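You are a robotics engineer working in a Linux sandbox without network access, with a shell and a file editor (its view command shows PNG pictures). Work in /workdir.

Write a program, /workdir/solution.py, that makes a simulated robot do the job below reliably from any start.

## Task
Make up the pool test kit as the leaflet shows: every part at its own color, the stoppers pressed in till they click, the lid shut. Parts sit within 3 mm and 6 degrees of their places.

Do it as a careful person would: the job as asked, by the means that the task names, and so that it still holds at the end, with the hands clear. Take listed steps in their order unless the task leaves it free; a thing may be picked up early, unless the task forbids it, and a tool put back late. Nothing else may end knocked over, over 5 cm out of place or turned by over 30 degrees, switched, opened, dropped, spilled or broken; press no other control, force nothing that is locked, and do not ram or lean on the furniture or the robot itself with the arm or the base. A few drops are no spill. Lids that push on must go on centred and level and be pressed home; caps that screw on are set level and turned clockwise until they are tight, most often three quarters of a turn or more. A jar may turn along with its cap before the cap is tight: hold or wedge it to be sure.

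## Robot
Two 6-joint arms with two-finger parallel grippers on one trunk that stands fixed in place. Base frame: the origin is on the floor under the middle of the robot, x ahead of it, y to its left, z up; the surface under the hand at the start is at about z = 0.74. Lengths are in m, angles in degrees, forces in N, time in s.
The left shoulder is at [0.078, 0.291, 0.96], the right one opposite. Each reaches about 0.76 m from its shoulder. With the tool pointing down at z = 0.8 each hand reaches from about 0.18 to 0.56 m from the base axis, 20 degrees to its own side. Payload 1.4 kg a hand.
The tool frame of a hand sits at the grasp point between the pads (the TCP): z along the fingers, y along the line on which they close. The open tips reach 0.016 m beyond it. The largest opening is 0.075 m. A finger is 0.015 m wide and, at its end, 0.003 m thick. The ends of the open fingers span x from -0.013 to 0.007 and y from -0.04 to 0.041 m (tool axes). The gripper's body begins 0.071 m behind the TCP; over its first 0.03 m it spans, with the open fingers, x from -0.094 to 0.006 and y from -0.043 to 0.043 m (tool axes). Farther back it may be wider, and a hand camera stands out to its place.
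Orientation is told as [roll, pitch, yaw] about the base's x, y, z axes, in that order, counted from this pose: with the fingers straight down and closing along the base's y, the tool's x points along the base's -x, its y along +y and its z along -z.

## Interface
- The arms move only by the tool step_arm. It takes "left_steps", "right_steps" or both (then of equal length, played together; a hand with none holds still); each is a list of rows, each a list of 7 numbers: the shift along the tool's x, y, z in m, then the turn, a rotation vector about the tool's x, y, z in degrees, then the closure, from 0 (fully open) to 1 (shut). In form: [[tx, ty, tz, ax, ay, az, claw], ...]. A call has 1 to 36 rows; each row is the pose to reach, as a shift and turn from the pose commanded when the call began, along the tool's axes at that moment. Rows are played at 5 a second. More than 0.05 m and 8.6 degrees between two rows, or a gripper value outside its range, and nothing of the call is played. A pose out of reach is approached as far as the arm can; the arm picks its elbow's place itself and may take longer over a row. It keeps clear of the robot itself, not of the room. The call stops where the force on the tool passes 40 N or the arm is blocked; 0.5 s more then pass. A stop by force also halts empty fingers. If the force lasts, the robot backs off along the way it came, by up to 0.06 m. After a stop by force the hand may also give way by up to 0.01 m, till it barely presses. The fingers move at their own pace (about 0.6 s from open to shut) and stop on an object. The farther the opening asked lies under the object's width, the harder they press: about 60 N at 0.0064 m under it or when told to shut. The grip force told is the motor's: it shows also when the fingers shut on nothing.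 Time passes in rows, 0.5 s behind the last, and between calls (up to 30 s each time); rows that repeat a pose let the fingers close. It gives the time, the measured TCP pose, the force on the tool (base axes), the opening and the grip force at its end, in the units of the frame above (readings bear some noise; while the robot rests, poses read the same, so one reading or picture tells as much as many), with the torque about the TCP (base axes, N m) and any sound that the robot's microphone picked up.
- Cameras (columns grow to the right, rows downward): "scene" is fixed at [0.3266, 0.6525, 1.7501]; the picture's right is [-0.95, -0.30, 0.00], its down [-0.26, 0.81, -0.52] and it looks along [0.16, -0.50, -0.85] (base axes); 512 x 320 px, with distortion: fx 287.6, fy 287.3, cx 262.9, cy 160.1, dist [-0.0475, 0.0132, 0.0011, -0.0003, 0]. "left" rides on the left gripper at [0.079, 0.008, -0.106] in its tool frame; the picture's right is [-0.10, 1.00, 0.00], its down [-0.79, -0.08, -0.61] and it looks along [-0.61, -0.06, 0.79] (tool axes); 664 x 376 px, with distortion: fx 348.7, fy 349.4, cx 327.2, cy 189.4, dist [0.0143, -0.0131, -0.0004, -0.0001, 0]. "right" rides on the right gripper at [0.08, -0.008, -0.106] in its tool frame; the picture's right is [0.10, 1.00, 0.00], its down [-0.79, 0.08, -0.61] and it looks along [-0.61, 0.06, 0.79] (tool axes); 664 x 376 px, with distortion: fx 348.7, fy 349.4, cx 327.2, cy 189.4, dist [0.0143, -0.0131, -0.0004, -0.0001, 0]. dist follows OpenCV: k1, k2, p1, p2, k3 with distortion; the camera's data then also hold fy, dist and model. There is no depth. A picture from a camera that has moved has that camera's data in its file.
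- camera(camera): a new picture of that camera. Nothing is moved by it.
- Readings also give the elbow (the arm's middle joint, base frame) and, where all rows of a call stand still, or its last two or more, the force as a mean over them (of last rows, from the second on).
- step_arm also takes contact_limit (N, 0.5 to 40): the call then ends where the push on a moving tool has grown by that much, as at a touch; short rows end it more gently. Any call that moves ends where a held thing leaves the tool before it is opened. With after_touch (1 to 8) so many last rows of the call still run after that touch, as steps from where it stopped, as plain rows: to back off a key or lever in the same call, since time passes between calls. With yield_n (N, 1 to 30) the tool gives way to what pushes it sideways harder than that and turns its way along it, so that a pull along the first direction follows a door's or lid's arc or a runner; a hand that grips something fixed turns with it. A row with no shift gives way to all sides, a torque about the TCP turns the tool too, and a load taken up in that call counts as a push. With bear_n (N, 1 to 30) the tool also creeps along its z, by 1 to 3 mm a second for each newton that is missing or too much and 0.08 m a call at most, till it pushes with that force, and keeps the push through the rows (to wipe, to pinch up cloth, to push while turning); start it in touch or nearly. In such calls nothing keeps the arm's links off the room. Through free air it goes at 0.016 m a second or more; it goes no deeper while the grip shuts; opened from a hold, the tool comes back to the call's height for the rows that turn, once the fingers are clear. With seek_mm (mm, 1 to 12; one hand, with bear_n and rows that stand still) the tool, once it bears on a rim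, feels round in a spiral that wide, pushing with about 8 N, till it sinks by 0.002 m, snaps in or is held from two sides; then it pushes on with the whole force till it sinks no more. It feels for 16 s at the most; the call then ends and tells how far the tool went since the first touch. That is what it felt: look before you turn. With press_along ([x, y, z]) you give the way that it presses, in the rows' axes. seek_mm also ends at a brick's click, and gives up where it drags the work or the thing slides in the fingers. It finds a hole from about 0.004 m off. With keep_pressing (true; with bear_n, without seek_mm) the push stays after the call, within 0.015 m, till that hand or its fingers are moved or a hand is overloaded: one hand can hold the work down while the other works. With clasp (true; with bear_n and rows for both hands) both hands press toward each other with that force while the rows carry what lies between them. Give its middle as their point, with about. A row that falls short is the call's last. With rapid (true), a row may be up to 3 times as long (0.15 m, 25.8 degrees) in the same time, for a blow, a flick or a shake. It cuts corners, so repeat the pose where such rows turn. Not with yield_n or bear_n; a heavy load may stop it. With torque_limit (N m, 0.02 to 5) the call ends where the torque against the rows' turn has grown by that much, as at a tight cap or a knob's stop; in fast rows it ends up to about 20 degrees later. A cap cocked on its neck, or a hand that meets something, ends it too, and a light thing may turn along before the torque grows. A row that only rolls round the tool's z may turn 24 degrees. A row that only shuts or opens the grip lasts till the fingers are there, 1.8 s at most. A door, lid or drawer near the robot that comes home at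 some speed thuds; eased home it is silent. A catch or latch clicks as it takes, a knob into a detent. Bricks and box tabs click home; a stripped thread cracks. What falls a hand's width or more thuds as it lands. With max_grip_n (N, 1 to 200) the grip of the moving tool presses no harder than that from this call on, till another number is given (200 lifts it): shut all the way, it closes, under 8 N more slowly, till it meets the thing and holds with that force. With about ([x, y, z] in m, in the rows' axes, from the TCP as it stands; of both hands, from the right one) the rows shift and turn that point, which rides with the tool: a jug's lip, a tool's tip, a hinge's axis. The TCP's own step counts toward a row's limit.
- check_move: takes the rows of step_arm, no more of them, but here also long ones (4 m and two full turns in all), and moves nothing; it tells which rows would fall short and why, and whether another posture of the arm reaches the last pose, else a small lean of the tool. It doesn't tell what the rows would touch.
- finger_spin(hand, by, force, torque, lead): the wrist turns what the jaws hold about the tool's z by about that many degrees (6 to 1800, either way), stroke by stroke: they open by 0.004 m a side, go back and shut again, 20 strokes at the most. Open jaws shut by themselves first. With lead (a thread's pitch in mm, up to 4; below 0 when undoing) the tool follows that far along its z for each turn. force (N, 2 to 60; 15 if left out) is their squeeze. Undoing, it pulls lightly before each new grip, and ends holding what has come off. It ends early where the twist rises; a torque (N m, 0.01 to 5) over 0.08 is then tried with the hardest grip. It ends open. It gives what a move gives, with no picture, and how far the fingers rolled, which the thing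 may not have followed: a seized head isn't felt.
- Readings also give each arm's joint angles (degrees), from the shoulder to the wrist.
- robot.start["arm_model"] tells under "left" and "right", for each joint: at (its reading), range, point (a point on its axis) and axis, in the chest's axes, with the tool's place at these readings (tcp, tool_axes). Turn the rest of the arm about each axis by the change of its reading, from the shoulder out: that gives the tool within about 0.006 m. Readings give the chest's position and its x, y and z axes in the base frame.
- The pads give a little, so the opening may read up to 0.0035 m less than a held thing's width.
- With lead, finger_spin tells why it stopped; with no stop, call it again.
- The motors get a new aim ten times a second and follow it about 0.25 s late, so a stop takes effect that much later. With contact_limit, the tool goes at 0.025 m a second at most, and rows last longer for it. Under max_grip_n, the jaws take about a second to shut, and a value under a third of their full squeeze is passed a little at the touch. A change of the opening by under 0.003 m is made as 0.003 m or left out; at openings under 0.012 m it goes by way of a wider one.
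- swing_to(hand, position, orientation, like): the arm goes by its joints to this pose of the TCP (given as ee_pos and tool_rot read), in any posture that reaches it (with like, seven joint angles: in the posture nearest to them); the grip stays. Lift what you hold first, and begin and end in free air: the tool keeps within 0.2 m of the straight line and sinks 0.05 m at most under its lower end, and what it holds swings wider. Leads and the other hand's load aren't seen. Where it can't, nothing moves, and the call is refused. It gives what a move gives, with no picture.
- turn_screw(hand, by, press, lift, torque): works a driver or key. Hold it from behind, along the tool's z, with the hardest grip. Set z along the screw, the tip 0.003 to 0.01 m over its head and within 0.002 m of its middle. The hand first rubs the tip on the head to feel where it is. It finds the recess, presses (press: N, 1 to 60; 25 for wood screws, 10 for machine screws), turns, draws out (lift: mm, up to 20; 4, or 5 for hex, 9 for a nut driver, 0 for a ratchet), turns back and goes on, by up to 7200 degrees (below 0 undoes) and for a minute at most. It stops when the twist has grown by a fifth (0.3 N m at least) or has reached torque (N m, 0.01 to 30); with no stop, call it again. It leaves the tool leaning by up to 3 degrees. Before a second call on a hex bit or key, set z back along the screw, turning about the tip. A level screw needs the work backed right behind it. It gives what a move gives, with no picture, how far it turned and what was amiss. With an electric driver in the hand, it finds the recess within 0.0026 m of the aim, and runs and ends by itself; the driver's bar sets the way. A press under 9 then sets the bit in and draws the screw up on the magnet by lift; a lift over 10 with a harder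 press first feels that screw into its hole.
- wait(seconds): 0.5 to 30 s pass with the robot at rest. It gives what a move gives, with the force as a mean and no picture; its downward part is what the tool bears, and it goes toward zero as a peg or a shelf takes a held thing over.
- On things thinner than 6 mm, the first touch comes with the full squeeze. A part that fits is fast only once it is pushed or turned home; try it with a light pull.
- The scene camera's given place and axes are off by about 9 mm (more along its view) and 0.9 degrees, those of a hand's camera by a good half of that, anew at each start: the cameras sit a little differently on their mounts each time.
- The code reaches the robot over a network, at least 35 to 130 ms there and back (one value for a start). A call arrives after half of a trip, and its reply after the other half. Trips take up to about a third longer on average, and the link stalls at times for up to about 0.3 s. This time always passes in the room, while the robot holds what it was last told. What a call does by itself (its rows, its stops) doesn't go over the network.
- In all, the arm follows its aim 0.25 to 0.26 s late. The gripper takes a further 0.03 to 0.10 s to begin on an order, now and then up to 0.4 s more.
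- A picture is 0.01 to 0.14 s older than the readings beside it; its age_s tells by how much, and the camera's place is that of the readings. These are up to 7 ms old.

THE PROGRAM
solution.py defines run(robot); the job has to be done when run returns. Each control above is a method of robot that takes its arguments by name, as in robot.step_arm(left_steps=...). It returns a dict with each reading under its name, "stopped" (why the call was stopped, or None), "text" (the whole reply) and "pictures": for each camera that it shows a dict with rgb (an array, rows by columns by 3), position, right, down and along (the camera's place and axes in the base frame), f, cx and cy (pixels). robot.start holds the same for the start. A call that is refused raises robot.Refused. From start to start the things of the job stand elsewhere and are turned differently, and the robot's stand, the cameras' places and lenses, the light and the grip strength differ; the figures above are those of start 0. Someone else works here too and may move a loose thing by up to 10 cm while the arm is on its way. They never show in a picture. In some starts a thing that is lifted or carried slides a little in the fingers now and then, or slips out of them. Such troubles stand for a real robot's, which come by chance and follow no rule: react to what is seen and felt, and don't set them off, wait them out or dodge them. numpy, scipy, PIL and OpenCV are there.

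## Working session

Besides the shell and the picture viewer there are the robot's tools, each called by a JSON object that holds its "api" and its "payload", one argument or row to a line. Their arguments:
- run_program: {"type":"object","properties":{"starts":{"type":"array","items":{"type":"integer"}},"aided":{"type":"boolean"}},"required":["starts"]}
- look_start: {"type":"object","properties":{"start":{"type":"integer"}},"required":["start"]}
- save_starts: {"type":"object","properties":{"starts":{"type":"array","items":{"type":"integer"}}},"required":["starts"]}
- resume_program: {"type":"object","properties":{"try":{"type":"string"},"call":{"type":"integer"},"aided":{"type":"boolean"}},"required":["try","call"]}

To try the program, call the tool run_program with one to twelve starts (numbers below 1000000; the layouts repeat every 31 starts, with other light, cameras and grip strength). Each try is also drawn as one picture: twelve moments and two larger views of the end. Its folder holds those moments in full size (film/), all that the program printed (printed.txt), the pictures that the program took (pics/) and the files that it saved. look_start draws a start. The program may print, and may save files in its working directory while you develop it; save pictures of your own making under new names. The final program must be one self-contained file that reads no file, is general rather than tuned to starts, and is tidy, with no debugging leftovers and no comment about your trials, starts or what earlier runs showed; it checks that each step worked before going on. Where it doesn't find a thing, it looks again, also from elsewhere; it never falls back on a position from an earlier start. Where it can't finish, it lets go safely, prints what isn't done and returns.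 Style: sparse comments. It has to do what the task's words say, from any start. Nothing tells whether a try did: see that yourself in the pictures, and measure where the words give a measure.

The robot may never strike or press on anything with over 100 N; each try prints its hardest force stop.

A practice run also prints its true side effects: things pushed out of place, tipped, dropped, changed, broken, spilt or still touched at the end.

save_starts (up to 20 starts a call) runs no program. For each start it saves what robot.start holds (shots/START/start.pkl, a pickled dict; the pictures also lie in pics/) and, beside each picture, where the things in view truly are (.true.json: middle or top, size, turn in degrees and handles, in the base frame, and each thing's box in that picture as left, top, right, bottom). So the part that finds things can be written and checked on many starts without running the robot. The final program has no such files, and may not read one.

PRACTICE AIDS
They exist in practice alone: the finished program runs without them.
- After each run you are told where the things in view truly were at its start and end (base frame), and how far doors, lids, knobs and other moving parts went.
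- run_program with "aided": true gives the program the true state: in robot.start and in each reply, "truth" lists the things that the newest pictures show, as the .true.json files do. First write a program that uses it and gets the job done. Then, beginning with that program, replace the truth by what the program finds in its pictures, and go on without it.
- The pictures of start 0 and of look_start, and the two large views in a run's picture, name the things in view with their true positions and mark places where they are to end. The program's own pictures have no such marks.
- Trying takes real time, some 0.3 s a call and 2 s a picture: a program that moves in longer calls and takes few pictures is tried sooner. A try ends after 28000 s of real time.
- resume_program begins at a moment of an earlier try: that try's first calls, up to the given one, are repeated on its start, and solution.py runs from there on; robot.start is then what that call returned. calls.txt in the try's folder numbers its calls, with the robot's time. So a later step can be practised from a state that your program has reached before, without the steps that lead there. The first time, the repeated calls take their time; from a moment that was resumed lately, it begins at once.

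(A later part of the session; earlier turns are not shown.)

```bash
cd /workdir && cat src/a_base.py src/b_vision.py
```

```text
"""Makes up the pool test kit in the leaflet's order and shuts its lid.

Both arms first calibrate themselves on the case's colour rings. Each part is then found
with the hand cameras, measured in the fingers, felt into its place and checked there.
Lengths are in metres unless marked mm; the world frame is level, with the table at TABLE.
"""
import copy
import functools
import itertools

import cv2
import numpy as np
from scipy.optimize import least_squares
from scipy.spatial.transform import Rotation

MM = 0.001
TABLE = 0.74
UP = np.array([0.0, 0.0, 1.0])
rad = np.radians


class Trouble(Exception):
    """A step did not work out and may be tried again."""


class Stuck(Exception):
    """The job cannot go on."""


# ---------------------------------------------------------------- poses

def pose(rotation=np.eye(3), position=(0, 0, 0)):
    matrix = np.zeros(np.broadcast_shapes(np.shape(rotation)[:-2], np.shape(position)[:-1]) + (4, 4))
    matrix[..., :3, :3], matrix[..., :3, 3], matrix[..., 3, 3] = rotation, position, 1
    return matrix


def turn(vector):
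    return cv2.Rodrigues(np.array(vector, float))[0]


def step(six):
    return pose(turn(six[3:]), six[:3])


def six_of(matrix):
    return np.r_[matrix[:3, 3], Rotation.from_matrix(matrix[:3, :3]).as_rotvec()]


def shift(x=0.0, y=0.0, z=0.0):
    return pose(position=(x, y, z))


def standing(x, y, yaw=0.0, z=TABLE):
    return pose(turn([0, 0, yaw]), (x, y, z))


def inv(matrix):
    return np.linalg.inv(matrix)


def apply(matrix, points):
    return points @ np.swapaxes(matrix[..., :3, :3], -1, -2) + (
        matrix[:3, 3] if matrix.ndim == 2 else matrix[..., None, :3, 3])


def unit(vectors):
    return vectors / (np.linalg.norm(vectors, axis=-1, keepdims=True) + 1e-12)


def yaw_of(matrix):
    return np.arctan2(matrix[1, 0], matrix[0, 0])


def lean_of(matrix):
    return np.arccos(np.clip(matrix[2, 2], -1, 1))


def covariance(spread):
    """A spread is a covariance of shift and turn, or just its six sigmas."""
    return np.diag(np.square(spread)) if np.ndim(spread) == 1 else spread


def spread_at(spread, frame):
    """The covariance, in the axes of `frame`, of a thing that rides with the origin, which has this spread."""
    moves = np.array([six_of(inv(frame) @ step(d) @ frame) for d in np.eye(6) * 1e-5]) * 1e5
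    return moves.T @ covariance(spread) @ moves


def sigmas(shifts_mm, turns_deg):
    return np.r_[np.broadcast_to(shifts_mm, 3) * MM, rad(np.broadcast_to(turns_deg, 3))]


def tool_axes(yaw, tilt, roll=0.0):
    """Fingers pointing down, then tilted forward, with the camera behind them."""
    angles = np.stack(np.broadcast_arrays(yaw, np.negative(tilt), roll), -1)
    return Rotation.from_euler('ZYX', angles).as_matrix() * [-1, 1, -1]


# ---------------------------------------------------------------- solids

FAR = 0.03


def solid(frame, low, high, rounded=False):
    """A box between two corners in `frame`, or the upright cylinder within it."""
    low, high = np.array(low, float), np.array(high, float)
    half = (high - low) / 2
    return frame @ shift(*(low + high) / 2), half, min(half[:2]) if rounded else 0.0


def clearance(points, radii, solids):
    """The least gap (FAR at most) between each set of spheres and the solids."""
    flat = points.reshape(-1, 3).astype(np.float32)
    radii = np.broadcast_to(radii, points.shape[:-1]).ravel()
    gaps = np.full(len(flat), FAR)
    columns, reach = np.ascontiguousarray(flat.T), FAR + radii.max(initial=0)
    for frame, half, rounding in solids:
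        extent = abs(frame[:3, :3]) @ half + reach
        near = np.flatnonzero(abs(columns[2] - frame[2, 3]) < extent[2])
        for axis in (1, 0):
            near = near[abs(columns[axis, near] - frame[axis, 3]) < extent[axis]]
        if len(near):
            x, y, z = (abs((flat[near] - frame[:3, 3]) @ frame[:3, :3]) - half + [rounding, rounding, 0]).T
            side = np.hypot(np.maximum(x, 0), np.maximum(y, 0)) + np.minimum(np.maximum(x, y), 0) - rounding
            distance = np.hypot(np.maximum(side, 0), np.maximum(z, 0)) + np.minimum(np.maximum(side, z), 0)
            gaps[near] = np.minimum(gaps[near], distance - radii[near])
    return gaps.reshape(points.shape[:-1]).min(-1)


def unhidden(eyes, points, solids):
    """Which points no solid hides from the eyes."""
    shown = np.ones(np.broadcast_shapes(eyes.shape, points.shape)[:-1], bool)
    for frame, half, rounding in solids:
        start = (eyes - frame[:3, 3]) @ frame[:3, :3]
        way = (points - eyes) @ frame[:3, :3] + 1e-9
        bound = np.sign(way) * (half - [0.1 * rounding, 0.1 * rounding, 0])
        enter, leave = ((-bound - start) / way).max(-1), ((bound - start) / way).min(-1)
        shown &= (enter > leave) | (leave < 0) | (enter > 0.99)
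    return shown


# ---------------------------------------------------------------- arm kinematics

UPPER_ARM, FOREARM, FOREARM_RISE, WRIST, HAND, HAND_OFFSET = 0.264, 0.245, 0.06, 0.074, 0.1663, 0.044
JOINT_LOW = rad([-140, -88, -88, -88, -88, -118])
JOINT_HIGH = rad([140, 118, 85, 88, 88, 118])


def shoulder(side):
    return np.array([0.06, 0.3 * side, 0.96])


def forward(side, joints):
    """Tool poses, and the places of the shoulder, elbow and the two wrist joints."""
    q = np.asarray(joints)[..., None]
    s, c = np.sin(q[..., 0, :]), np.cos(q[..., 0, :])
    out, across = np.concatenate([c, s, 0 * c], -1), np.concatenate([-s, c, 0 * c], -1)
    a2 = q[..., 1, :]
    a3 = a2 + q[..., 2, :]
    a4 = a3 + q[..., 3, :]

    def ahead(angle):
        return np.cos(angle) * out - np.sin(angle) * UP

    def above(angle):
        return np.sin(angle) * out + np.cos(angle) * UP

    root = shoulder(side) + 0.02 * out
    elbow = root + UPPER_ARM * above(a2)
    bend = elbow + FOREARM * ahead(a3) + FOREARM_RISE * above(a3)
    wrist = bend + WRIST * ahead(a4)
    s5, c5, s6, c6 = np.sin(q[..., 4, :]), np.cos(q[..., 4, :]), np.sin(q[..., 5, :]), np.cos(q[..., 5, :])
    z = c5 * ahead(a4) + s5 * across
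    level = c5 * across - s5 * ahead(a4)
    x, y = s6 * level - c6 * above(a4), c6 * level + s6 * above(a4)
    tool = np.zeros(q.shape[:-2] + (4, 4))
    tool[..., :3, :] = np.stack([x, y, z, wrist + HAND * z + HAND_OFFSET * x], -1)
    tool[..., 3, 3] = 1
    return tool, np.stack([root, elbow, bend, wrist], -2)


def inverse(side, tool):
    """Joint angles for tool poses; NaN where there are none."""
    x, y, z = tool[..., :3, 0], tool[..., :3, 1], tool[..., :3, 2]
    w = tool[..., :3, 3] - HAND * z - HAND_OFFSET * x - shoulder(side)
    q1 = np.arctan2(w[..., 1], w[..., 0])
    s, c = np.sin(q1), np.cos(q1)
    pitch = np.arctan2(-z[..., 2], z[..., 0] * c + z[..., 1] * s)
    q5 = np.arcsin(np.clip(z[..., 1] * c - z[..., 0] * s, -1, 1))
    r = np.hypot(w[..., 0], w[..., 1]) - 0.02 - WRIST * np.cos(pitch)
    v = w[..., 2] + WRIST * np.sin(pitch)
    span = np.hypot(r, v)
    cosine = (UPPER_ARM ** 2 + span ** 2 - FOREARM ** 2 - FOREARM_RISE ** 2) / (2 * UPPER_ARM * span)
    q2 = np.arctan2(r, v) - np.arccos(np.where(abs(cosine) < 0.995, cosine, np.nan))
    a3 = np.arctan2(UPPER_ARM * np.cos(q2) - v, r - UPPER_ARM * np.sin(q2)) + np.arctan2(FOREARM_RISE, FOREARM)
    above = np.stack([np.sin(pitch) * c, np.sin(pitch) * s, np.cos(pitch)], -1)
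    q6 = np.arctan2((y * above).sum(-1), -(x * above).sum(-1))
    return np.stack([q1, q2, a3 - q2, pitch - a3, q5, q6], -1)


def joint_margin(joints):
    return np.nan_to_num(np.minimum(joints - JOINT_LOW, JOINT_HIGH - joints), nan=-1.0).min(-1)


def gravity_torques(side, joints):
    tool, places = forward(side, joints)
    root, elbow, bend, wrist = np.moveaxis(places, -2, 0)
    centres = [(1.47, (root + elbow) / 2), (0.98, (elbow + bend) / 2), (0.47, wrist),
               (1.0, wrist + 0.06 * tool[..., :3, 2])]
    across = np.cross(UP, unit(root - shoulder(side)))
    axes = [across, across, across, np.cross(unit(wrist - bend), across)]
    torques = np.zeros(np.shape(joints))
    for k, (axis, place) in enumerate(zip(axes, (root, elbow, bend, wrist))):
        moment = sum(mass * (centre - place) for mass, centre in centres[k:])
        torques[..., k + 1] = (np.cross(moment, -9.81 * UP) * axis).sum(-1)
    return torques


# ---------------------------------------------------------------- the hand's shape

# Cuts through a finger, in mm: height along the tool's z, far edge in x, thickness.
FINGER = np.array([[15.5, -6, 2.5], [0, -19, 5], [-11, -27, 7], [-30, -40, 15], [-48, -56, 23],
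                   [-55, -94, 24], [-62, -94, 24]]) * MM
FINGER_FRONT = 5.5 * MM
WIDEST = 0.075


def finger_cut(z):
    return np.interp(-z, -FINGER[:, 0], FINGER[:, 1]), np.interp(-z, -FINGER[:, 0], FINGER[:, 2])


def hand_pieces(gap):
    """The fingers and their rails as convex point sets in the tool frame."""
    pieces = []
    for sign in (1, -1):
        cuts = [[(x, sign * (gap / 2 + y), z) for x in (far, FINGER_FRONT) for y in (0, thick)]
                for z, far, thick in FINGER]
        pieces += [np.array(a + b) for a, b in zip(cuts[:-2], cuts[1:])]
    half = max(0.05, gap / 2 + 0.025)
    return pieces + [np.array(list(itertools.product((-0.094, 0.007), (-half, half), (-0.061, -0.085))))]


@functools.lru_cache(64)
def hand_spheres(gap):
    """The whole hand as rows of x, y, z and radius in the tool frame."""
    spheres = []
    for z in np.array([15, 9, 2, -6, -14, -23, -33, -44, -55]) * MM:
        far, thick = finger_cut(z)
        radius = thick / 2
        count = int((FINGER_FRONT - far) / max(1.4 * radius, 0.005)) + 1
        for x in np.linspace(far + radius, FINGER_FRONT - radius, count):
            spheres += [(x, sign * (gap / 2 + radius), z, radius) for sign in (1, -1)]
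    half = max(0.046, gap / 2 + 0.025) - 0.012
    spheres += [(x, y, -0.073, 0.013) for x in np.linspace(-0.083, -0.005, 5) for y in np.linspace(-half, half, 6)]
    spheres += [(-HAND_OFFSET, 0, z, 0.031) for z in (-0.1, -0.125, -0.15)]
    spheres += [(x, 0, -0.113, 0.007) for x in np.linspace(0, 0.065, 6)]
    return np.array(spheres + [(-0.084, 0, -0.095, 0.018), (0.086, 0, -0.114, 0.02)])


# ---------------------------------------------------------------- pictures

def sample(image, pixels):
    flat = np.clip(np.nan_to_num(pixels.reshape(1, -1, 2)), -9, 9999).astype(np.float32)
    parts = [cv2.remap(image, flat[:, i:i + 30000], None, cv2.INTER_LINEAR, borderMode=cv2.BORDER_REPLICATE)[0]
             for i in range(0, flat.shape[1], 30000)]
    return np.concatenate(parts or [np.zeros(0, image.dtype)]).reshape(pixels.shape[:-1] + image.shape[2:])


def log_colour(rgb):
    return np.log(np.asarray(rgb, np.float32) + 12)


class Picture:
    """A hand camera's picture; `camera` is its best known pose in the world."""

    def __init__(self, data, arm):
        self.rgb = np.ascontiguousarray(data['rgb'], np.uint8)
        self.focal = np.array([data['f'], data.get('fy', data['f'])])
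        self.centre = np.array([data['cx'], data['cy']])
        self.dist = np.array(data.get('dist', np.zeros(5)), float)
        self.size = np.array(self.rgb.shape[1::-1])
        self.arm, self.joints, self.gap = arm, arm.joints, arm.gap
        self.locate()

    def locate(self):
        self.camera = self.arm.tool(self.joints) @ self.arm.lens
        self.hand = np.zeros(self.rgb.shape[:2], np.uint8)
        self.paint(self.hand, hand_pieces(self.gap), self.tool, 4)

    @property
    def tool(self):
        return self.camera @ inv(self.arm.lens)

    @property
    def eye(self):
        return self.camera[:3, 3]

    def project(self, points, camera=None):
        camera = self.camera if camera is None else camera
        local = (points - camera[:3, 3]) @ camera[:3, :3]
        flat = local[..., :2] / np.maximum(local[..., 2:], 0.005)
        r2 = np.minimum((flat ** 2).sum(-1, keepdims=True), 1.6)
        pixels = flat * (1 + self.dist[0] * r2 + self.dist[1] * r2 ** 2) * self.focal + self.centre
        return np.where(local[..., 2:] > 0, pixels, -999.0)

    def on_plane(self, pixels, height):
        flat = (np.asarray(pixels, float) - self.centre) / self.focal
        r2 = (flat ** 2).sum(-1, keepdims=True)
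        flat = flat / (1 + self.dist[0] * r2 + self.dist[1] * r2 ** 2)
        rays = np.concatenate([flat, np.ones_like(r2)], -1) @ self.camera[:3, :3].T
        return self.eye + rays * (height - self.eye[2]) / np.minimum(rays[..., 2:], -1e-3)

    def paint(self, mask, pieces, frame, grow):
        for piece in pieces:
            points = apply(frame, piece)
            points = points[(points - self.eye) @ self.camera[:3, 2] > 0.01]
            if len(points) > 2:
                hull = cv2.convexHull(self.project(points).round().astype(np.int32))
                cv2.fillConvexPoly(mask, hull, 255)
                if grow:
                    cv2.polylines(mask, [hull], True, 255, 2 * grow)

    def colours(self, pixels):
        return sample(self.rgb, pixels) * self.arm.balance

    def shows(self, pixels, hidden=None):
        inside = ((pixels > 2) & (pixels < self.size - 3)).all(-1)
        return inside & (sample(self.hand if hidden is None else hidden, pixels) < 1)


class Outline:
    """Points on a thing's edges, each with the edge's direction, the way out across it, and its kind."""

    def __init__(self):
        self.rows = []

    def add(self, points, along, outward, kind):
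        points = np.atleast_2d(points)
        columns = [np.broadcast_to(np.asarray(c, float), (len(points), 3)) for c in (points, along, outward, kind)]
        self.rows.append(np.stack(columns, 1))

    def line(self, start, end, outward, kind, spacing=0.004):
        start, end = np.array(start, float), np.array(end, float)
        count = max(2, int(np.linalg.norm(end - start) / spacing))
        self.add(start + (np.arange(count)[:, None] + 0.5) / count * (end - start), unit(end - start), outward, kind)

    def circle(self, centre, radius, kind, count=28):
        angles = np.linspace(0, 2 * np.pi, count, endpoint=False)
        out = np.c_[np.cos(angles), np.sin(angles), 0 * angles]
        self.add(np.array(centre) + radius * out, np.cross(UP, out), out, kind)

    def array(self):
        return np.concatenate(self.rows) if self.rows else np.zeros((0, 4, 3))


def find_edges(picture, frame, outline, reach, hidden, judge):
    """Searches across each edge point; `judge` rates the colour steps met on the way."""
    points = apply(frame, outline[:, 0])
    pixels = picture.project(points)
    along = picture.project(points + 1e-4 * outline[:, 1] @ frame[:3, :3].T) - pixels
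    out = picture.project(points + 1e-3 * outline[:, 2] @ frame[:3, :3].T) - pixels
    normals = unit(along[:, ::-1] * [-1, 1])
    breadth = (normals * out).sum(1)
    normals *= np.sign(breadth)[:, None]
    usable = picture.shows(pixels, hidden) & (abs(breadth) > 0.25)
    outline, pixels, normals = outline[usable], pixels[usable], normals[usable]
    if not usable.any():
        return outline, pixels, normals, 0
    offsets = np.arange(-reach - 3, reach + 3.01, 0.25)
    track = pixels[:, None] + normals[:, None] * offsets[:, None]
    colours = picture.colours(track)
    centres = np.arange(12, len(offsets) - 12)
    rating = judge(log_colour(colours), centres, outline[:, 3])
    best = (rating * np.exp(-0.5 * (offsets[centres] / reach) ** 2)).argmax(1)
    rows = np.arange(len(best))[:, None]
    at = centres[best][:, None]
    window = at + np.arange(-5, 6)
    contrast = unit(colours[rows, at + 4] - colours[rows, at - 4])
    slope = ((colours[rows, window + 2] - colours[rows, window - 2]) * contrast).sum(2)
    slope = np.maximum(slope - 0.5 * slope.max(1, keepdims=True), 0) + 1e-6
    found = (slope * offsets[window]).sum(1) / slope.sum(1)
    good = rating[rows[:, 0], best] > 0.2
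    return outline[good], (pixels + normals * found[:, None])[good], normals[good], usable.sum()


def known_step(logs, centres, steps):
    """Rates steps against the change of log colour that each edge should show."""
    axis = steps - 0.6 * steps.mean(1, keepdims=True)
    axis = axis / (axis * steps).sum(1, keepdims=True)
    level = (logs * axis[:, None]).sum(2)
    return np.minimum(level[:, centres + 3] - level[:, centres - 3], 1.5)


class Fit:
    """A thing's pose from its edges, held near a prior pose by `spread`.

    Blur and shading make a thing look fatter or thinner, by about `slack` pixels.
    """

    def __init__(self, picture, prior, spread, outline_at, judge, hidden=None, reaches=(5, 3, 2, 1.5), slack=0.01):
        weight = np.eye(7) / slack ** 2
        weight[:6, :6] = inv(covariance(spread))
        self.pose, swell = prior, 0.0
        for reach in reaches:
            edges, pixels, normals, self.tried = find_edges(
                picture, self.pose, outline_at(self.pose), reach, hidden, judge)
            scale = max(0.45, reach / 3)

            def misses(frame):
                return ((picture.project(apply(frame, edges[:, 0])) - pixels) * normals).sum(1) + swell

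            for _ in range(4):
                miss = misses(self.pose)
                slopes = np.stack([(misses(self.pose @ step(d)) - miss) / 1e-5 for d in np.eye(6) * 1e-5]
                                  + [np.ones(len(miss))], 1)
                trust = 1 / (1 + (miss / scale) ** 2) / (2 * scale) ** 2
                doubt = inv(slopes.T @ (slopes * trust[:, None]) + weight)
                change = doubt @ (slopes.T @ (trust * miss) + weight @ np.r_[six_of(inv(prior) @ self.pose), swell])
                self.pose, swell = self.pose @ step(-change[:6]), swell - change[6]
        self.edges, self.pixels, self.miss, self.swell = edges, pixels, misses(self.pose), swell
        self.hits = int((abs(self.miss) < 0.9).sum())
        self.share = self.hits / max(self.tried, 1)
        self.covariance = doubt[:6, :6]
        self.information = inv(self.covariance) - weight[:6, :6] + np.eye(6)


def best_fit(fits):
    """The first fit that is plainly right, or else the best."""
    best = None
    for fit in fits:
        if best is None or fit.share > best.share:
            best = fit
        if best.share > 0.85:
            break
    return best


WIDE_AND_NARROW = ((8, 4, 2, 1.5), (16, 8, 4, 2, 1.5), (4, 2, 1.5))
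```

```bash
cd /workdir && cat src/f_arm.py src/h_plan.py src/e_space.py
```

```text
# ---------------------------------------------------------------- the arms

# The error model's terms and how large they may be: the stand's height and lean and the joints' sag,
# shared by both arms; then for each arm its joints' zeros, its camera's mount and its own mount.
SAG = rad([0.03, 0.08, 0.37, 1.15])
SHARED_SPREAD = np.r_[0.01, rad([1, 1, 0.03, 0.1, 0.15, 0.3])]
ARM_SPREAD = np.r_[[rad(2)] * 6, [0.006] * 3, [rad(0.6)] * 3, [0.001] * 3, [rad(0.1)] * 3]
JOINT_PLAY = rad([0.12, 0.04, 0.04, 0.05, 0.08, 0.08])
CHANCE_MISS = np.r_[[0.002] * 3, [rad(0.3)] * 3]


def in_steps(poses, stride, swing=rad(4)):
    """Short steps along the straight lines through the poses, with a rest at the end."""
    steps = []
    for start, end in zip(poses, poses[1:]):
        change = six_of(inv(start) @ end)
        count = int(max(np.linalg.norm(change[:3]) / stride, np.linalg.norm(change[3:]) / swing)) + 1
        steps += [start @ step(change * (k + 1) / count) for k in range(count)]
    return steps + steps[-1:]


class Arm:
    def __init__(self, robot, name):
        self.robot, self.name = robot, name
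        self.side = 1 if name == 'left' else -1
        self.read(robot.start)
        data = robot.start['pictures'][name]
        axes = Rotation.from_matrix(np.c_[data['right'], data['down'], data['along']]).as_matrix()
        self.given_lens = inv(forward(self.side, self.joints)[0]) @ pose(axes, data['position'])
        self.set_errors(np.zeros(len(SHARED_SPREAD)), np.zeros(len(ARM_SPREAD)))
        self.claw, self.aim = 1 - self.gap / WIDEST, self.reading()
        self.balance = np.ones(3, np.float32)
        self.load, self.way_out, self.sounds = np.zeros((0, 4)), [], ''
        self.shunned, self.case_seen = [], None

    def set_errors(self, shared, own):
        chest, mount = shift(z=0.96), shift(*shoulder(self.side))
        self.base = chest @ step([0, 0, *shared[:3], 0]) @ inv(chest) @ mount @ step(own[12:]) @ inv(mount)
        self.sag = np.r_[0, SAG + shared[3:], 0]
        self.zeros = own[:6]
        self.lens = self.given_lens @ step(own[6:12])

    def read(self, reply):
        def value(key):
            return np.array(reply[f'{self.name}_{key}'], float)
        a = value('joint angles')
        told = rad([-self.side * a[0], a[1], a[3] - 90, a[4], self.side * (a[5] - 90), -self.side * a[6]])
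        roll, pitch, yaw = rad(value('tool_rot'))
        solved = inverse(self.side, pose(tool_axes(yaw, -pitch, roll), value('ee_pos')))
        self.joints = (told + solved) / 2 if np.all(abs(solved - told) < rad(0.5)) else told
        self.gap, self.grip, self.force = float(value('finger_gap')), float(value('grip_force')), value('contact_force')
        self.reply = reply

    def true_joints(self, joints):
        return joints + self.zeros + self.sag * gravity_torques(self.side, joints)

    def tool(self, joints=None):
        """Where the tool truly is at these readings."""
        return self.base @ forward(self.side, self.true_joints(self.joints if joints is None else joints))[0]

    def joints_for(self, tool):
        joints = inverse(self.side, inv(self.base) @ tool) - self.zeros
        return joints - self.sag * gravity_torques(self.side, joints)

    def reading(self):
        return forward(self.side, self.joints)[0]

    def spheres(self):
        """The hand and what it holds."""
        return np.r_[hand_spheres(round(max(self.gap, (1 - self.claw) * WIDEST), 3)), self.load]

    def send(self, aims, **options):
        """Commands these poses, which are told as the readings are, one a row."""
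        aims = in_steps([self.aim, aims[0]], 0.045, rad(8))[:-2] + list(aims)
        for first in range(0, len(aims), 36):
            rows = [six_of(inv(self.aim) @ aim) for aim in aims[first:first + 36]]
            rows = [[*map(float, row[:3]), *map(float, np.degrees(row[3:])), float(self.claw)] for row in rows]
            try:
                self.read(self.robot.step_arm(**{f'{self.name}_steps': rows}, **options))
            except self.robot.Refused as reason:
                self.aim = self.reading()
                raise Trouble(f'a move was refused: {reason}') from None
            self.sounds += str(self.reply.get('heard') or '')
            self.aim = aims[first + len(rows) - 1]
            short = any('out of reach' in key for key in self.reply)
            if self.reply['stopped'] or short and np.linalg.norm((self.aim - self.reading())[:3, 3]) > 0.006:
                self.aim = self.reading()
                self.shunned.append(self.tool())
                raise Trouble(f'the {self.name} arm was stopped: {self.reply["stopped"] or "out of reach"}')

    def play(self, path, touching=False, **options):
        """Runs through joint readings. In free air, part of what is missed is made up for in the next move."""
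        self.send(forward(self.side, np.array(path))[0], **options)
        if not touching:
            self.aim = self.reading() @ step(np.clip(0.6 * six_of(inv(self.reading()) @ self.aim), -CHANCE_MISS, CHANCE_MISS))

    def between(self, start, end, stride=0.04, swing=rad(7)):
        """Readings from start to end, the last steps shorter."""
        tools = forward(self.side, np.linspace(start, end, 9))[0]
        steps = [six_of(inv(a) @ b) for a, b in zip(tools, tools[1:])]
        count = 8 * max(max(np.linalg.norm(s[:3]) / stride, np.linalg.norm(s[3:]) / swing) for s in steps)
        if count <= 1:
            return [end]
        weights = np.r_[0.5, np.ones(int(np.ceil(count - 1))), 0.5]
        return list(start + (np.cumsum(weights) / weights.sum())[:, None] * (end - start))

    def follow(self, waypoints, **options):
        path, last = [], self.joints
        for joints in waypoints:
            path += self.between(last, joints) + [joints]
            last = joints
        if path:
            self.play(path, **options)

    def glide(self, tools, stride=0.015, **options):
        """Goes through true tool poses in straight lines."""
        joints = self.joints_for(np.array(in_steps([self.tool(), *tools], stride)))
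        if not np.isfinite(joints).all():
            raise Trouble(f'out of the {self.name} arm\'s reach')
        self.play(joints, **options)

    def miss(self, tool, point=np.zeros(3)):
        """How far this point of the tool is from where it should be."""
        return apply(tool, point) - apply(self.tool(), point)

    def settle(self, tool, tolerance, point=np.zeros(3), tries=3):
        """Corrects for what the joints' friction left of the last move."""
        for _ in range(tries):
            if np.linalg.norm(self.miss(tool, point) * [1, 1, 0.5]) > tolerance:
                self.glide([tool])

    def ease(self):
        """Ends a push by aiming at where the tool is."""
        self.send(in_steps([self.aim, self.reading()], 0.015))

    def set_gap(self, gap, **options):
        self.claw = float(np.clip(1 - gap / WIDEST, 0, 1))
        self.send([self.aim] * 2, **options)

    def look(self):
        self.read(self.robot.wait(seconds=0.7))
        return Picture(self.robot.camera(camera=self.name)['pictures'][self.name], self)


def fit_fingers(pictures):
    """The tool's pose as its own camera sees it, with the information on it."""
    blend = copy.copy(pictures[0])
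    blend.rgb = np.percentile([p.rgb for p in pictures], 75, axis=0).astype(np.uint8)
    outline = Outline()
    for sign in (1, -1):
        corners = [(FINGER_FRONT, sign * (blend.gap / 2 + thick), z) for z, thick in FINGER_SIDE]
        for start, end in zip(corners, corners[1:]):
            outline.line(start, end, (0, sign, 0), (0.7, 0.7, 0.7), 0.001)
        outline.add((FINGER_FRONT, sign * (blend.gap / 2 + 0.001), FINGER_TIP), (0, 1, 0), UP, (0.7, 0.7, 0.7))
    fit = Fit(blend, blend.tool, ARM_SPREAD[6:12], lambda _: outline.array(), known_step,
              np.zeros_like(blend.hand), (30, 15, 7, 3, 2, 1.5))
    return inv(blend.camera) @ fit.pose, fit


FINGER_SIDE = np.array([[14, 2.6], [0, 5.0], [-11, 7.0], [-44, 21.0]]) * MM
FINGER_TIP = 0.016


def calibrate(arms, sightings, case, fingers):
    """Fits the arms' errors and the case's pose to (picture, camera in the case, information) sightings."""
    spread = np.r_[0.1, 0.1, 1, SHARED_SPREAD, ARM_SPREAD, ARM_SPREAD]
    edge = 3 + len(SHARED_SPREAD)

    def use(x):
        for arm, own in zip(arms, x[edge:].reshape(2, -1)):
            arm.set_errors(x[3:edge], own)
        return standing(case[0, 3] + x[0], case[1, 3] + x[1], yaw_of(case) + x[2])

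    whiten = []
    for picture, camera, information in sightings:
        seen = play_covariance(picture, case) + inv(information)
        whiten.append(inv(np.linalg.cholesky(seen)))

    def misses(x):
        frame, rows = use(x), [x / spread]
        for arm in arms:
            mine = [k for k, sighting in enumerate(sightings) if sighting[0].arm is arm]
            if mine:
                cameras = arm.tool(np.array([sightings[k][0].joints for k in mine])) @ arm.lens
                rows += [whiten[k] @ six_of(inv(frame) @ camera @ inv(sightings[k][1]))
                         for k, camera in zip(mine, cameras)]
            if arm in fingers:
                rows.append(six_of(arm.lens @ fingers[arm])[:3] / 0.0005)
        return np.concatenate(rows)

    result = least_squares(misses, np.zeros(len(spread)), x_scale=spread, loss='soft_l1', f_scale=2.5, max_nfev=25)
    return use(result.x), result


def play_covariance(picture, frame):
    """How the joints' play makes a thing at `frame` seem to move, in the thing's own axes."""
    arm = picture.arm
    tools = arm.tool(picture.joints + np.r_[np.zeros((1, 6)), np.diag(JOINT_PLAY)])
    moves = np.array([six_of(inv(frame) @ tool @ inv(tools[0]) @ frame) for tool in tools[1:]])
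    return moves.T @ moves + np.diag(np.r_[[0.0004] * 3, [rad(0.03)] * 3] ** 2)


# ---------------------------------------------------------------- choosing grips

PAD = np.array([-0.002, 0.0, 0.006])
TILTS = np.arange(-50, 71, 5)
CARRY = THINGS_TOP + 0.005


class Grip:
    """A way to hold a part: the tool's pose in the part's frame."""

    def __init__(self, tool, width, cost=0.0):
        self.tool, self.width, self.cost = tool, width, cost


def grips_for(part, holds):
    grips = []
    for (yaw, point, width, cost), tilt in itertools.product(holds, TILTS):
        tool = pose(tool_axes(rad(yaw), rad(tilt)), point) @ shift(*-PAD)
        spheres = hand_spheres(width + 0.012)
        if clearance(apply(tool, spheres[:, :3]), spheres[:, 3], part.solids(np.eye(4))) > 0.002 * (width > 0) - 0.001:
            grips.append(Grip(tool, width, cost + max(0, 15 - tilt) / 15 + max(0, tilt - 30) / 20))
    return grips


def laden_ways(tools, bottom, depth):
    """Ways to leave with the part, as costs and world shifts: straight up, or also back."""
    rise = max(TABLE + CARRY - bottom, depth + 0.025, 0.04)
    free = max(depth + 0.01, 0.35 * rise)
    ways = [(0.0, [(0, 0), (0, 0.25 * rise), (0, 0.6 * rise), (0, rise)]),
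            (0.5, [(0, 0), (0, free), (0.015, 0.6 * free + 0.4 * rise), (0.04, rise)])]
    if not depth:
        ways += [(1.5, [(0, 0), (0.03, 0.007), (0.07, 0.012), (0.1, rise)])]
    back = np.cross(UP, tools[:, :3, 1])
    return [(cost, np.stack([b * back + u * UP for b, u in way], 1)) for cost, way in ways]


def empty_ways(tools):
    """Ways for the open hand to leave, ending where its camera sees the part well."""
    out, back = -tools[:, :3, 2], np.cross(UP, tools[:, :3, 1])
    spheres = hand_spheres(0.04)
    lowest = (apply(tools, spheres[:, :3])[..., 2] - spheres[:, 3]).min(1) + 0.085 * out[:, 2]
    rise = np.maximum(TABLE + CARRY - lowest, 0)[:, None]
    end = 0.085 * out + rise * (UP + 0.5 * back)
    return [(0.0, np.stack([0 * out, 0.025 * out, 0.055 * out, end], 1)),
            (0.5, np.stack([0 * out, 0 * out + 0.025 * UP, end * (0.3 + 0.6 * UP), end], 1))]


class Reach:
    """An arm's way to a grip: the tool's pose, the fingers' opening, and the shifts that lead away from it."""

    def __init__(self, cost=np.inf, tool=None, opening=0.0, empty=None, laden=None):
        self.cost, self.tool, self.opening, self.empty, self.laden = cost, tool, opening, empty, laden
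        self.drop, self.lid_lowered = 0.0, False


def cheapest(arm, tools, ways, gaps, solids, wanted):
    """For each tool pose the cost, the shifts and the opening of its best way out."""
    costs, chosen, openings = np.full(len(tools), np.inf), np.zeros((len(tools), 4, 3)), np.zeros(len(tools))
    for extra, shifts in ways:
        joints = arm.joints_for(pose(position=shifts) @ tools[:, None])
        effort = extra + 0.2 * strain(joints).max(1)
        for gap, penalty in gaps:
            keep = np.flatnonzero(effort + penalty < costs)
            if len(keep):
                room = room_for(arm, joints[keep], hand_spheres(round(gap, 3)), solids).min(1)
                cost = effort[keep] + penalty + np.where(room > 0.0005, 4 * np.maximum(0, 1 - room / wanted) ** 2, np.inf)
                better = keep[cost < costs[keep]]
                costs[keep] = np.minimum(cost, costs[keep])
                chosen[better], openings[better] = shifts[better], gap
    return costs, chosen, openings


def reaches(arm, part, frame, grips, solids, socket=(), depth=0.0, taking=True, skew=0.0):
    """The best Reach for each grip on the part at `frame`, where it is sunk `depth` deep in the `socket` solids.

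    With a skew the hand comes at an angle, and the shutting fingers turn the part on the table.
    """
    spins = np.array([standing(0, 0, a, 0) for a in (np.arange(0, 2 * np.pi, rad(10)) if part.round else [0])])
    owner = np.repeat(np.arange(len(grips)), len(spins))
    in_part = np.array([grip.tool for grip in grips])[owner]
    tools = frame @ np.tile(spins, (len(grips), 1, 1)) @ in_part
    tools[:, :3, :3] = turn(skew * UP) @ tools[:, :3, :3]
    widths = np.array([grip.width for grip in grips])[owner]
    joints = arm.joints_for(tools)
    costs = 0.6 * strain(joints) + 0.3 * abs(joints[:, 5])
    for failed in arm.shunned:
        apart = tools - failed
        costs += 1.5 * (np.linalg.norm(apart[:, :3, 3], axis=1) < 0.05) * (np.linalg.norm(apart[:, :3, :3], axis=(1, 2)) < 0.6)
    usable = np.flatnonzero(np.isfinite(costs) & (abs(tools[:, 2, 1]) < 0.25) & (tools[:, 2, 2] < -0.2))
    best, body = [Reach() for _ in grips], part.spheres()
    around = [*solids, *socket, table_solid()]
    wanted = 0.012 if taking else 0.006
    for width in set(widths[usable]):
        mine = usable[widths[usable] == width]
        mine = mine[room_for(arm, joints[mine], hand_spheres(round(width + 0.006, 3)), around) > 0.0005]
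        if not len(mine):
            continue
        gaps = [(width + 0.024, 0), (width + 0.012, 1)] if taking else [(width + 0.01, 0), (width + 0.006, 0.5)]
        coming, empty, openings = cheapest(arm, tools[mine], empty_ways(tools[mine]), [(0.074, 0)] if skew else gaps,
                                           around + part.solids(frame) * bool(skew), wanted)
        centres = apply(tools[mine] @ inv(in_part[mine]), body[:, :3])[:, None]
        ways = [(np.where(clearance(centres + shifts[:, int(not skew):, None], body[:, 3], solids).min(1) > 0.001,
                          cost, np.inf), shifts)
                for cost, shifts in laden_ways(tools[mine], (centres[..., 2] - body[:, 3]).min(), depth)]
        going, laden, _ = cheapest(arm, tools[mine], ways, [(width, 0)], around, wanted)
        for k, cost, *rest in zip(mine, costs[mine] + coming + going, openings, empty, laden):
            if cost < best[owner[k]].cost:
                best[owner[k]] = Reach(cost, tools[k], *rest)
    return best


def costs_of(options):
    return np.array([option.cost for option in options])


def better_of(first, second, extra, **marks):
    """Grip by grip the cheaper Reach, where those of `second` cost `extra` more and carry the marks."""
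    for reach in second:
        vars(reach).update(marks, cost=reach.cost + extra)
    return [min(pair, key=lambda reach: reach.cost) for pair in zip(first, second)]


def tab_tool(case, angle, tilt):
    """The tool's pose for pinching the lid's tab across its width, so that the tab can swivel in the fingers."""
    return pose(tool_axes(yaw_of(case), tilt), apply(lid_frame(case, angle), TAB_PINCH)) @ shift(z=-0.009)


def lid_path(arm, case, angles, solids):
    """Tool poses that lead the lid through as many of these angles as the arm can, and their cost."""
    tilts, totals, tools = rad(np.arange(10, 71, 5)), [], []
    for angle in angles:
        tools.append(tab_tool(case, angle, tilts))
        backs = (0, 0.02) if totals else (0, 0.03, 0.07)
        joints = arm.joints_for(np.array([tools[-1] @ shift(z=-back) for back in backs]))
        room = room_for(arm, np.nan_to_num(joints), hand_spheres(0.066), solids + lid_solids(case, angle)[:-1])
        cost = np.where(room > 0.002, strain(joints) + np.maximum(0, 1 - room / 0.012), np.inf).max(0)
        cost = cost + abs(tilts - rad(45))
        if totals:
            before = np.pad(totals[-1], 1, constant_values=np.inf)
            cost = cost + np.min([before[:-2] + 0.3, before[1:-1], before[2:] + 0.3], 0)
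        if not np.isfinite(cost.min()):
            break
        totals.append(cost)
    path, near = [], np.ones(len(tilts), bool)
    for total, choices in reversed(list(zip(totals, tools))):
        k = np.where(near, total, np.inf).argmin()
        path.insert(0, choices[k])
        near = abs(np.arange(len(tilts)) - k) <= 1
    return path, totals[-1].min() / len(totals) if totals else np.inf


# ---------------------------------------------------------------- keeping clear of things

THINGS_TOP = 0.105


def table_solid(height=0.0):
    return solid(shift(z=TABLE), (0.1, -2, -0.2), (2, 2, height))


ROBOT_SOLIDS = [solid(np.eye(4), (-0.3, -0.44, 0.845), (0.158, 0.44, 0.91))] + [
    solid(shift(*shoulder(side)), (-0.05, -0.05, -0.06), (0.06, 0.05, 0.045), True) for side in (1, -1)]
LINK_RADIUS = 0.035


def link_points(arm, joints):
    """Points along the forearm and the wrist."""
    places = apply(arm.base, forward(arm.side, arm.true_joints(joints))[1])
    shares = np.array([[0, 1, 0, 0], [0, 0.6, 0.4, 0], [0, 0.4, 0.6, 0], [0, 0.2, 0.8, 0], [0, 0, 1, 0],
                       [0, 0, 0.5, 0.5], [0, 0, 0, 1]])
    return shares @ places


def arm_solids(arm, joints):
    hand = apply(arm.tool(joints), np.array([[0, 0, -0.01], [-0.044, 0, -0.07], [0.07, 0, -0.11]]))
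    return [solid(shift(*point), [-0.05] * 3, [0.05] * 3, True) for point in [*link_points(arm, joints), *hand]]


def room_for(arm, joints, spheres, solids):
    """The least gap that the arm and the spheres on its tool leave, for each row of joint readings."""
    tools = arm.tool(joints)
    points = np.concatenate([apply(tools, spheres[:, :3]), link_points(arm, joints)], -2)
    radii = np.r_[spheres[:, 3], [LINK_RADIUS] * 7]
    return clearance(points, radii, solids)


def travel(start, end):
    return np.linalg.norm((end - start) * [1, 1, 0.8, 0.5, 0.5, 0.3], axis=-1)


def strain(joints):
    """A cost for postures in which the arm is hard to steer."""
    margin = np.degrees(joint_margin(joints))
    stretch = np.nan_to_num(-np.degrees(joints[..., 2]))
    return np.where(margin > 2, np.maximum(0, 8 - margin) / 4 + (np.maximum(0, stretch - 30) / 15) ** 2, np.inf)


def tucked(arm, heading, radius=0.22, height=1.02, tilt=rad(10)):
    place = shoulder(arm.side) + [radius * np.cos(heading), radius * np.sin(heading), height - 0.96]
    return arm.joints_for(pose(tool_axes(heading, tilt), place))


def home(arm):
    return tucked(arm, rad(25) * arm.side)


def route(arm, goal, spheres, solids):
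    """Waypoints that take the arm to `goal` with room to spare."""
    def stopovers(joints):
        tool = arm.tool(joints)
        inward = -np.array([np.cos(joints[0]), np.sin(joints[0]), 0])
        moved = [shift(*(back * inward + rise * UP)) @ tool
                 for back in (0, 0.05, 0.13) for rise in (0, 0.04, 0.1, 0.17) if back or rise]
        others = [*arm.joints_for(np.array(moved)), tucked(arm, joints[0]), tucked(arm, joints[0], 0.26, 1.1)]
        return [joints] + [q for q in others if joint_margin(q) > 0]

    legs = {}

    def is_free(start, end):
        key = start.tobytes() + end.tobytes()
        if key not in legs:
            path = np.linspace(start, end, 3 + int(travel(start, end) / 0.06))
            gaps = room_for(arm, path, spheres, solids)
            needed = np.minimum(ends[0] + 0.04 * travel(arm.joints, path), ends[1] + 0.04 * travel(path, goal))
            legs[key] = np.all(gaps > np.minimum(needed - 0.002, 0.018))
        return legs[key]

    ends = room_for(arm, np.array([arm.joints, goal]), spheres, solids)
    ways = [(arm.joints, a, b, goal) for a in stopovers(arm.joints) for b in stopovers(goal)]
    for way in sorted(ways, key=lambda way: sum(map(travel, way, way[1:]))):
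        if is_free(*way[:2]) and is_free(*way[2:]) and is_free(*way[1:3]):
            return [end for start, end in zip(way, way[1:]) if end is not start]
    raise Trouble('no free way for the arm')
```

{"api": "run_program", "payload": {
  "starts": [0,4,5],
  "aided": true
}}

```text
start 0: the program ran to its end; ended at 2283 s after 1623 calls; force stops 0; side effects: tk slide yellow is still touched; picture: runs/023_start0/film.png
truly, at the start (base frame, m): green reagent bottle middle [0.336, 0.347, 0.782], turned 141.0 degrees; red reagent bottle middle [0.437, 0.454, 0.782], turned -66.0 degrees; purple reagent bottle middle [0.326, 0.143, 0.782], turned 30.0 degrees; yellow reagent bottle middle [0.492, 0.375, 0.782], turned 167.0 degrees; black reagent bottle middle [0.593, 0.447, 0.782], turned -20.0 degrees; blue reagent bottle middle [0.448, 0.316, 0.782], turned 129.0 degrees; pink reagent bottle middle [0.429, 0.523, 0.782], turned 13.0 degrees; orange reagent bottle middle [0.607, 0.551, 0.782], turned -2.0 degrees; large brown reagent bottle middle [0.438, -0.341, 0.788], turned 107.0 degrees; large white reagent bottle middle [0.675, -0.304, 0.788], turned -121.0 degrees; twin comparator block middle [0.691, -0.116, 0.78], turned -106.0 degrees; red color slide middle [0.505, -0.119, 0.79], turned -114.0 degrees; yellow color slide middle [0.526, -0.074, 0.79], turned -114.0 degrees; sample tube middle [0.343, -0.269, 0.778], turned 119.0 degrees; stirrer middle [0.486, -0.166, 0.792], turned -114.0 degrees; red stopper middle [0.389, -0.051, 0.751], turned 92.0 degrees
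truly, at the end (base frame, m): green reagent bottle middle [0.336, 0.347, 0.782], turned 141.0 degrees; red reagent bottle middle [0.437, 0.454, 0.782], turned -66.0 degrees; purple reagent bottle middle [0.493, 0.107, 0.786], turned 39.0 degrees; yellow reagent bottle middle [0.492, 0.375, 0.782], turned 167.0 degrees; black reagent bottle middle [0.593, 0.447, 0.782], turned -20.0 degrees; blue reagent bottle middle [0.448, 0.316, 0.782], turned 129.0 degrees; pink reagent bottle middle [0.429, 0.523, 0.782], turned 13.0 degrees; orange reagent bottle middle [0.607, 0.551, 0.782], turned -2.0 degrees; large brown reagent bottle middle [0.543, 0.059, 0.792], turned 105.0 degrees; large white reagent bottle middle [0.541, 0.012, 0.792], turned -72.0 degrees; twin comparator block middle [0.438, 0.127, 0.784], turned -91.0 degrees; red color slide middle [0.508, -0.122, 0.79], turned -113.0 degrees; yellow color slide middle [0.438, 0.112, 0.893], turned -96.0 degrees; sample tube middle [0.492, 0.06, 0.782], turned 137.0 degrees; stirrer middle [0.492, 0.012, 0.79], turned -93.0 degrees; red stopper middle [0.389, -0.051, 0.751], turned 92.0 degrees
truly, parts that move: test kit lid turns from 0 (shut) to 110 (open) degrees: 110 at the start, 110 to 110 on the way, 110 at the end
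stirrer: it sits askew; trying again.
block: it did not go in; trying again.
block: it did not go in; trying again.
yellow slide: it did not go in; trying again.
yellow slide: it did not go in; trying again.
yellow slide: it did not go in; trying again.
yellow slide: it did not go in; trying again.
yellow slide: it did not go in; trying again.
yellow slide: it did not go in; trying again.
yellow slide: it did not go in; trying again.
yellow slide: it did not go in; trying again.
yellow slide: it did not go in; trying again.
yellow slide: it did not go in; trying again.
yellow slide: it did not go in; trying again.
yellow slide: it did not go in; trying again.
yellow slide: it did not go in; trying again.
yellow slide: it did not go in; trying again.
yellow slide: it did not go in; trying again.
Stopped: the yellow slide could not be put in its place.

start 4: the program ran to its end; ended at 506 s after 278 calls; force stops 0; side effects: tk stirrer is still touched; picture: runs/023_start4/film.png
truly, at the start (base frame, m): green reagent bottle middle [0.412, 0.363, 0.782], turned 176.0 degrees; red reagent bottle middle [0.39, 0.31, 0.782], turned 109.0 degrees; purple reagent bottle middle [0.353, 0.028, 0.782], turned -84.0 degrees; yellow reagent bottle middle [0.508, 0.423, 0.782], turned -10.0 degrees; black reagent bottle middle [0.362, 0.127, 0.782], turned 27.0 degrees; blue reagent bottle middle [0.475, 0.317, 0.782], turned -88.0 degrees; pink reagent bottle middle [0.67, 0.219, 0.782], turned -178.0 degrees; orange reagent bottle middle [0.335, 0.245, 0.782], turned 121.0 degrees; large brown reagent bottle middle [0.452, -0.325, 0.788], turned -9.0 degrees; large white reagent bottle middle [0.704, -0.267, 0.788], turned 61.0 degrees; twin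 comparator block middle [0.447, -0.222, 0.78], turned -21.0 degrees; red color slide middle [0.58, -0.251, 0.79], turned -69.0 degrees; yellow color slide middle [0.562, -0.205, 0.79], turned -69.0 degrees; sample tube middle [0.332, -0.044, 0.778], turned -54.0 degrees; stirrer middle [0.599, -0.297, 0.792], turned -69.0 degrees; red stopper middle [0.347, -0.26, 0.751], turned 73.0 degrees
truly, at the end (base frame, m): green reagent bottle middle [0.412, 0.363, 0.782], turned 176.0 degrees; red reagent bottle middle [0.39, 0.31, 0.782], turned 109.0 degrees; purple reagent bottle middle [0.493, 0.006, 0.786], turned -95.0 degrees; yellow reagent bottle middle [0.508, 0.423, 0.782], turned -10.0 degrees; black reagent bottle middle [0.362, 0.127, 0.782], turned 27.0 degrees; blue reagent bottle middle [0.475, 0.317, 0.782], turned -88.0 degrees; pink reagent bottle middle [0.67, 0.219, 0.782], turned -178.0 degrees; orange reagent bottle middle [0.335, 0.245, 0.782], turned 121.0 degrees; large brown reagent bottle middle [0.542, -0.04, 0.792], turned -40.0 degrees; large white reagent bottle middle [0.542, -0.091, 0.792], turned 120.0 degrees; twin comparator block middle [0.447, -0.222, 0.78], turned -21.0 degrees; red color slide middle [0.579, -0.251, 0.79], turned -70.0 degrees; yellow color slide middle [0.562, -0.204, 0.79], turned -70.0 degrees; sample tube middle [0.332, -0.044, 0.778], turned -54.0 degrees; stirrer middle [0.49, -0.092, 0.891], turned -42.0 degrees; red stopper middle [0.347, -0.26, 0.751], turned 73.0 degrees
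truly, parts that move: test kit lid turns from 0 (shut) to 110 (open) degrees: 110 at the start, 110 to 110 on the way, 110 at the end
white: the right arm was stopped: stopped in row 6 (right hand): the held thing left the tool; the commanded pose is now the measured one; trying again.
stirrer: out of the right arm's reach; trying again.
Stopped: no grip brings the stirrer to its place.

start 5: the program ran to its end; ended at 936 s after 539 calls; force stops 0; side effects: none; picture: runs/023_start5/film.png
truly, at the start (base frame, m): green reagent bottle middle [0.502, 0.274, 0.782], turned -7.0 degrees; red reagent bottle middle [0.647, 0.209, 0.782], turned 23.0 degrees; purple reagent bottle middle [0.345, 0.256, 0.782], turned 54.0 degrees; yellow reagent bottle middle [0.392, 0.313, 0.782], turned -10.0 degrees; black reagent bottle middle [0.578, 0.313, 0.782], turned -16.0 degrees; blue reagent bottle middle [0.327, 0.096, 0.782], turned 174.0 degrees; pink reagent bottle middle [0.275, 0.366, 0.782], turned 143.0 degrees; orange reagent bottle middle [0.368, 0.191, 0.782], turned -123.0 degrees; large brown reagent bottle middle [0.443, -0.381, 0.788], turned 143.0 degrees; large white reagent bottle middle [0.413, -0.495, 0.788], turned 125.0 degrees; twin comparator block middle [0.392, -0.258, 0.78], turned -94.0 degrees; red color slide middle [0.58, -0.304, 0.79], turned -85.0 degrees; yellow color slide middle [0.576, -0.254, 0.79], turned -85.0 degrees; sample tube middle [0.6, -0.182, 0.778], turned 125.0 degrees; stirrer middle [0.586, -0.353, 0.792], turned -85.0 degrees; red stopper middle [0.374, -0.345, 0.751], turned 1.0 degrees
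truly, at the end (base frame, m): green reagent bottle middle [0.502, 0.274, 0.782], turned -7.0 degrees; red reagent bottle middle [0.647, 0.209, 0.782], turned 23.0 degrees; purple reagent bottle middle [0.443, -0.045, 0.786], turned 23.0 degrees; yellow reagent bottle middle [0.392, 0.313, 0.782], turned -10.0 degrees; black reagent bottle middle [0.578, 0.313, 0.782], turned -16.0 degrees; blue reagent bottle middle [0.327, 0.096, 0.782], turned 174.0 degrees; pink reagent bottle middle [0.275, 0.366, 0.782], turned 143.0 degrees; orange reagent bottle middle [0.368, 0.191, 0.782], turned -123.0 degrees; large brown reagent bottle middle [0.492, -0.091, 0.792], turned -148.0 degrees; large white reagent bottle middle [0.492, -0.142, 0.792], turned -156.0 degrees; twin comparator block middle [0.388, -0.024, 0.784], turned -90.0 degrees; red color slide middle [0.388, -0.01, 0.796], turned -89.0 degrees; yellow color slide middle [0.388, -0.038, 0.796], turned -89.0 degrees; sample tube middle [0.441, -0.091, 0.782], turned 135.0 degrees; stirrer middle [0.437, -0.142, 0.79], turned -60.0 degrees; red stopper middle [0.388, 0.016, 0.827], turned 67.0 degrees
red stopper: it was not between the fingers; trying again.
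Stopped: the right arm was stopped: out of reach.
```

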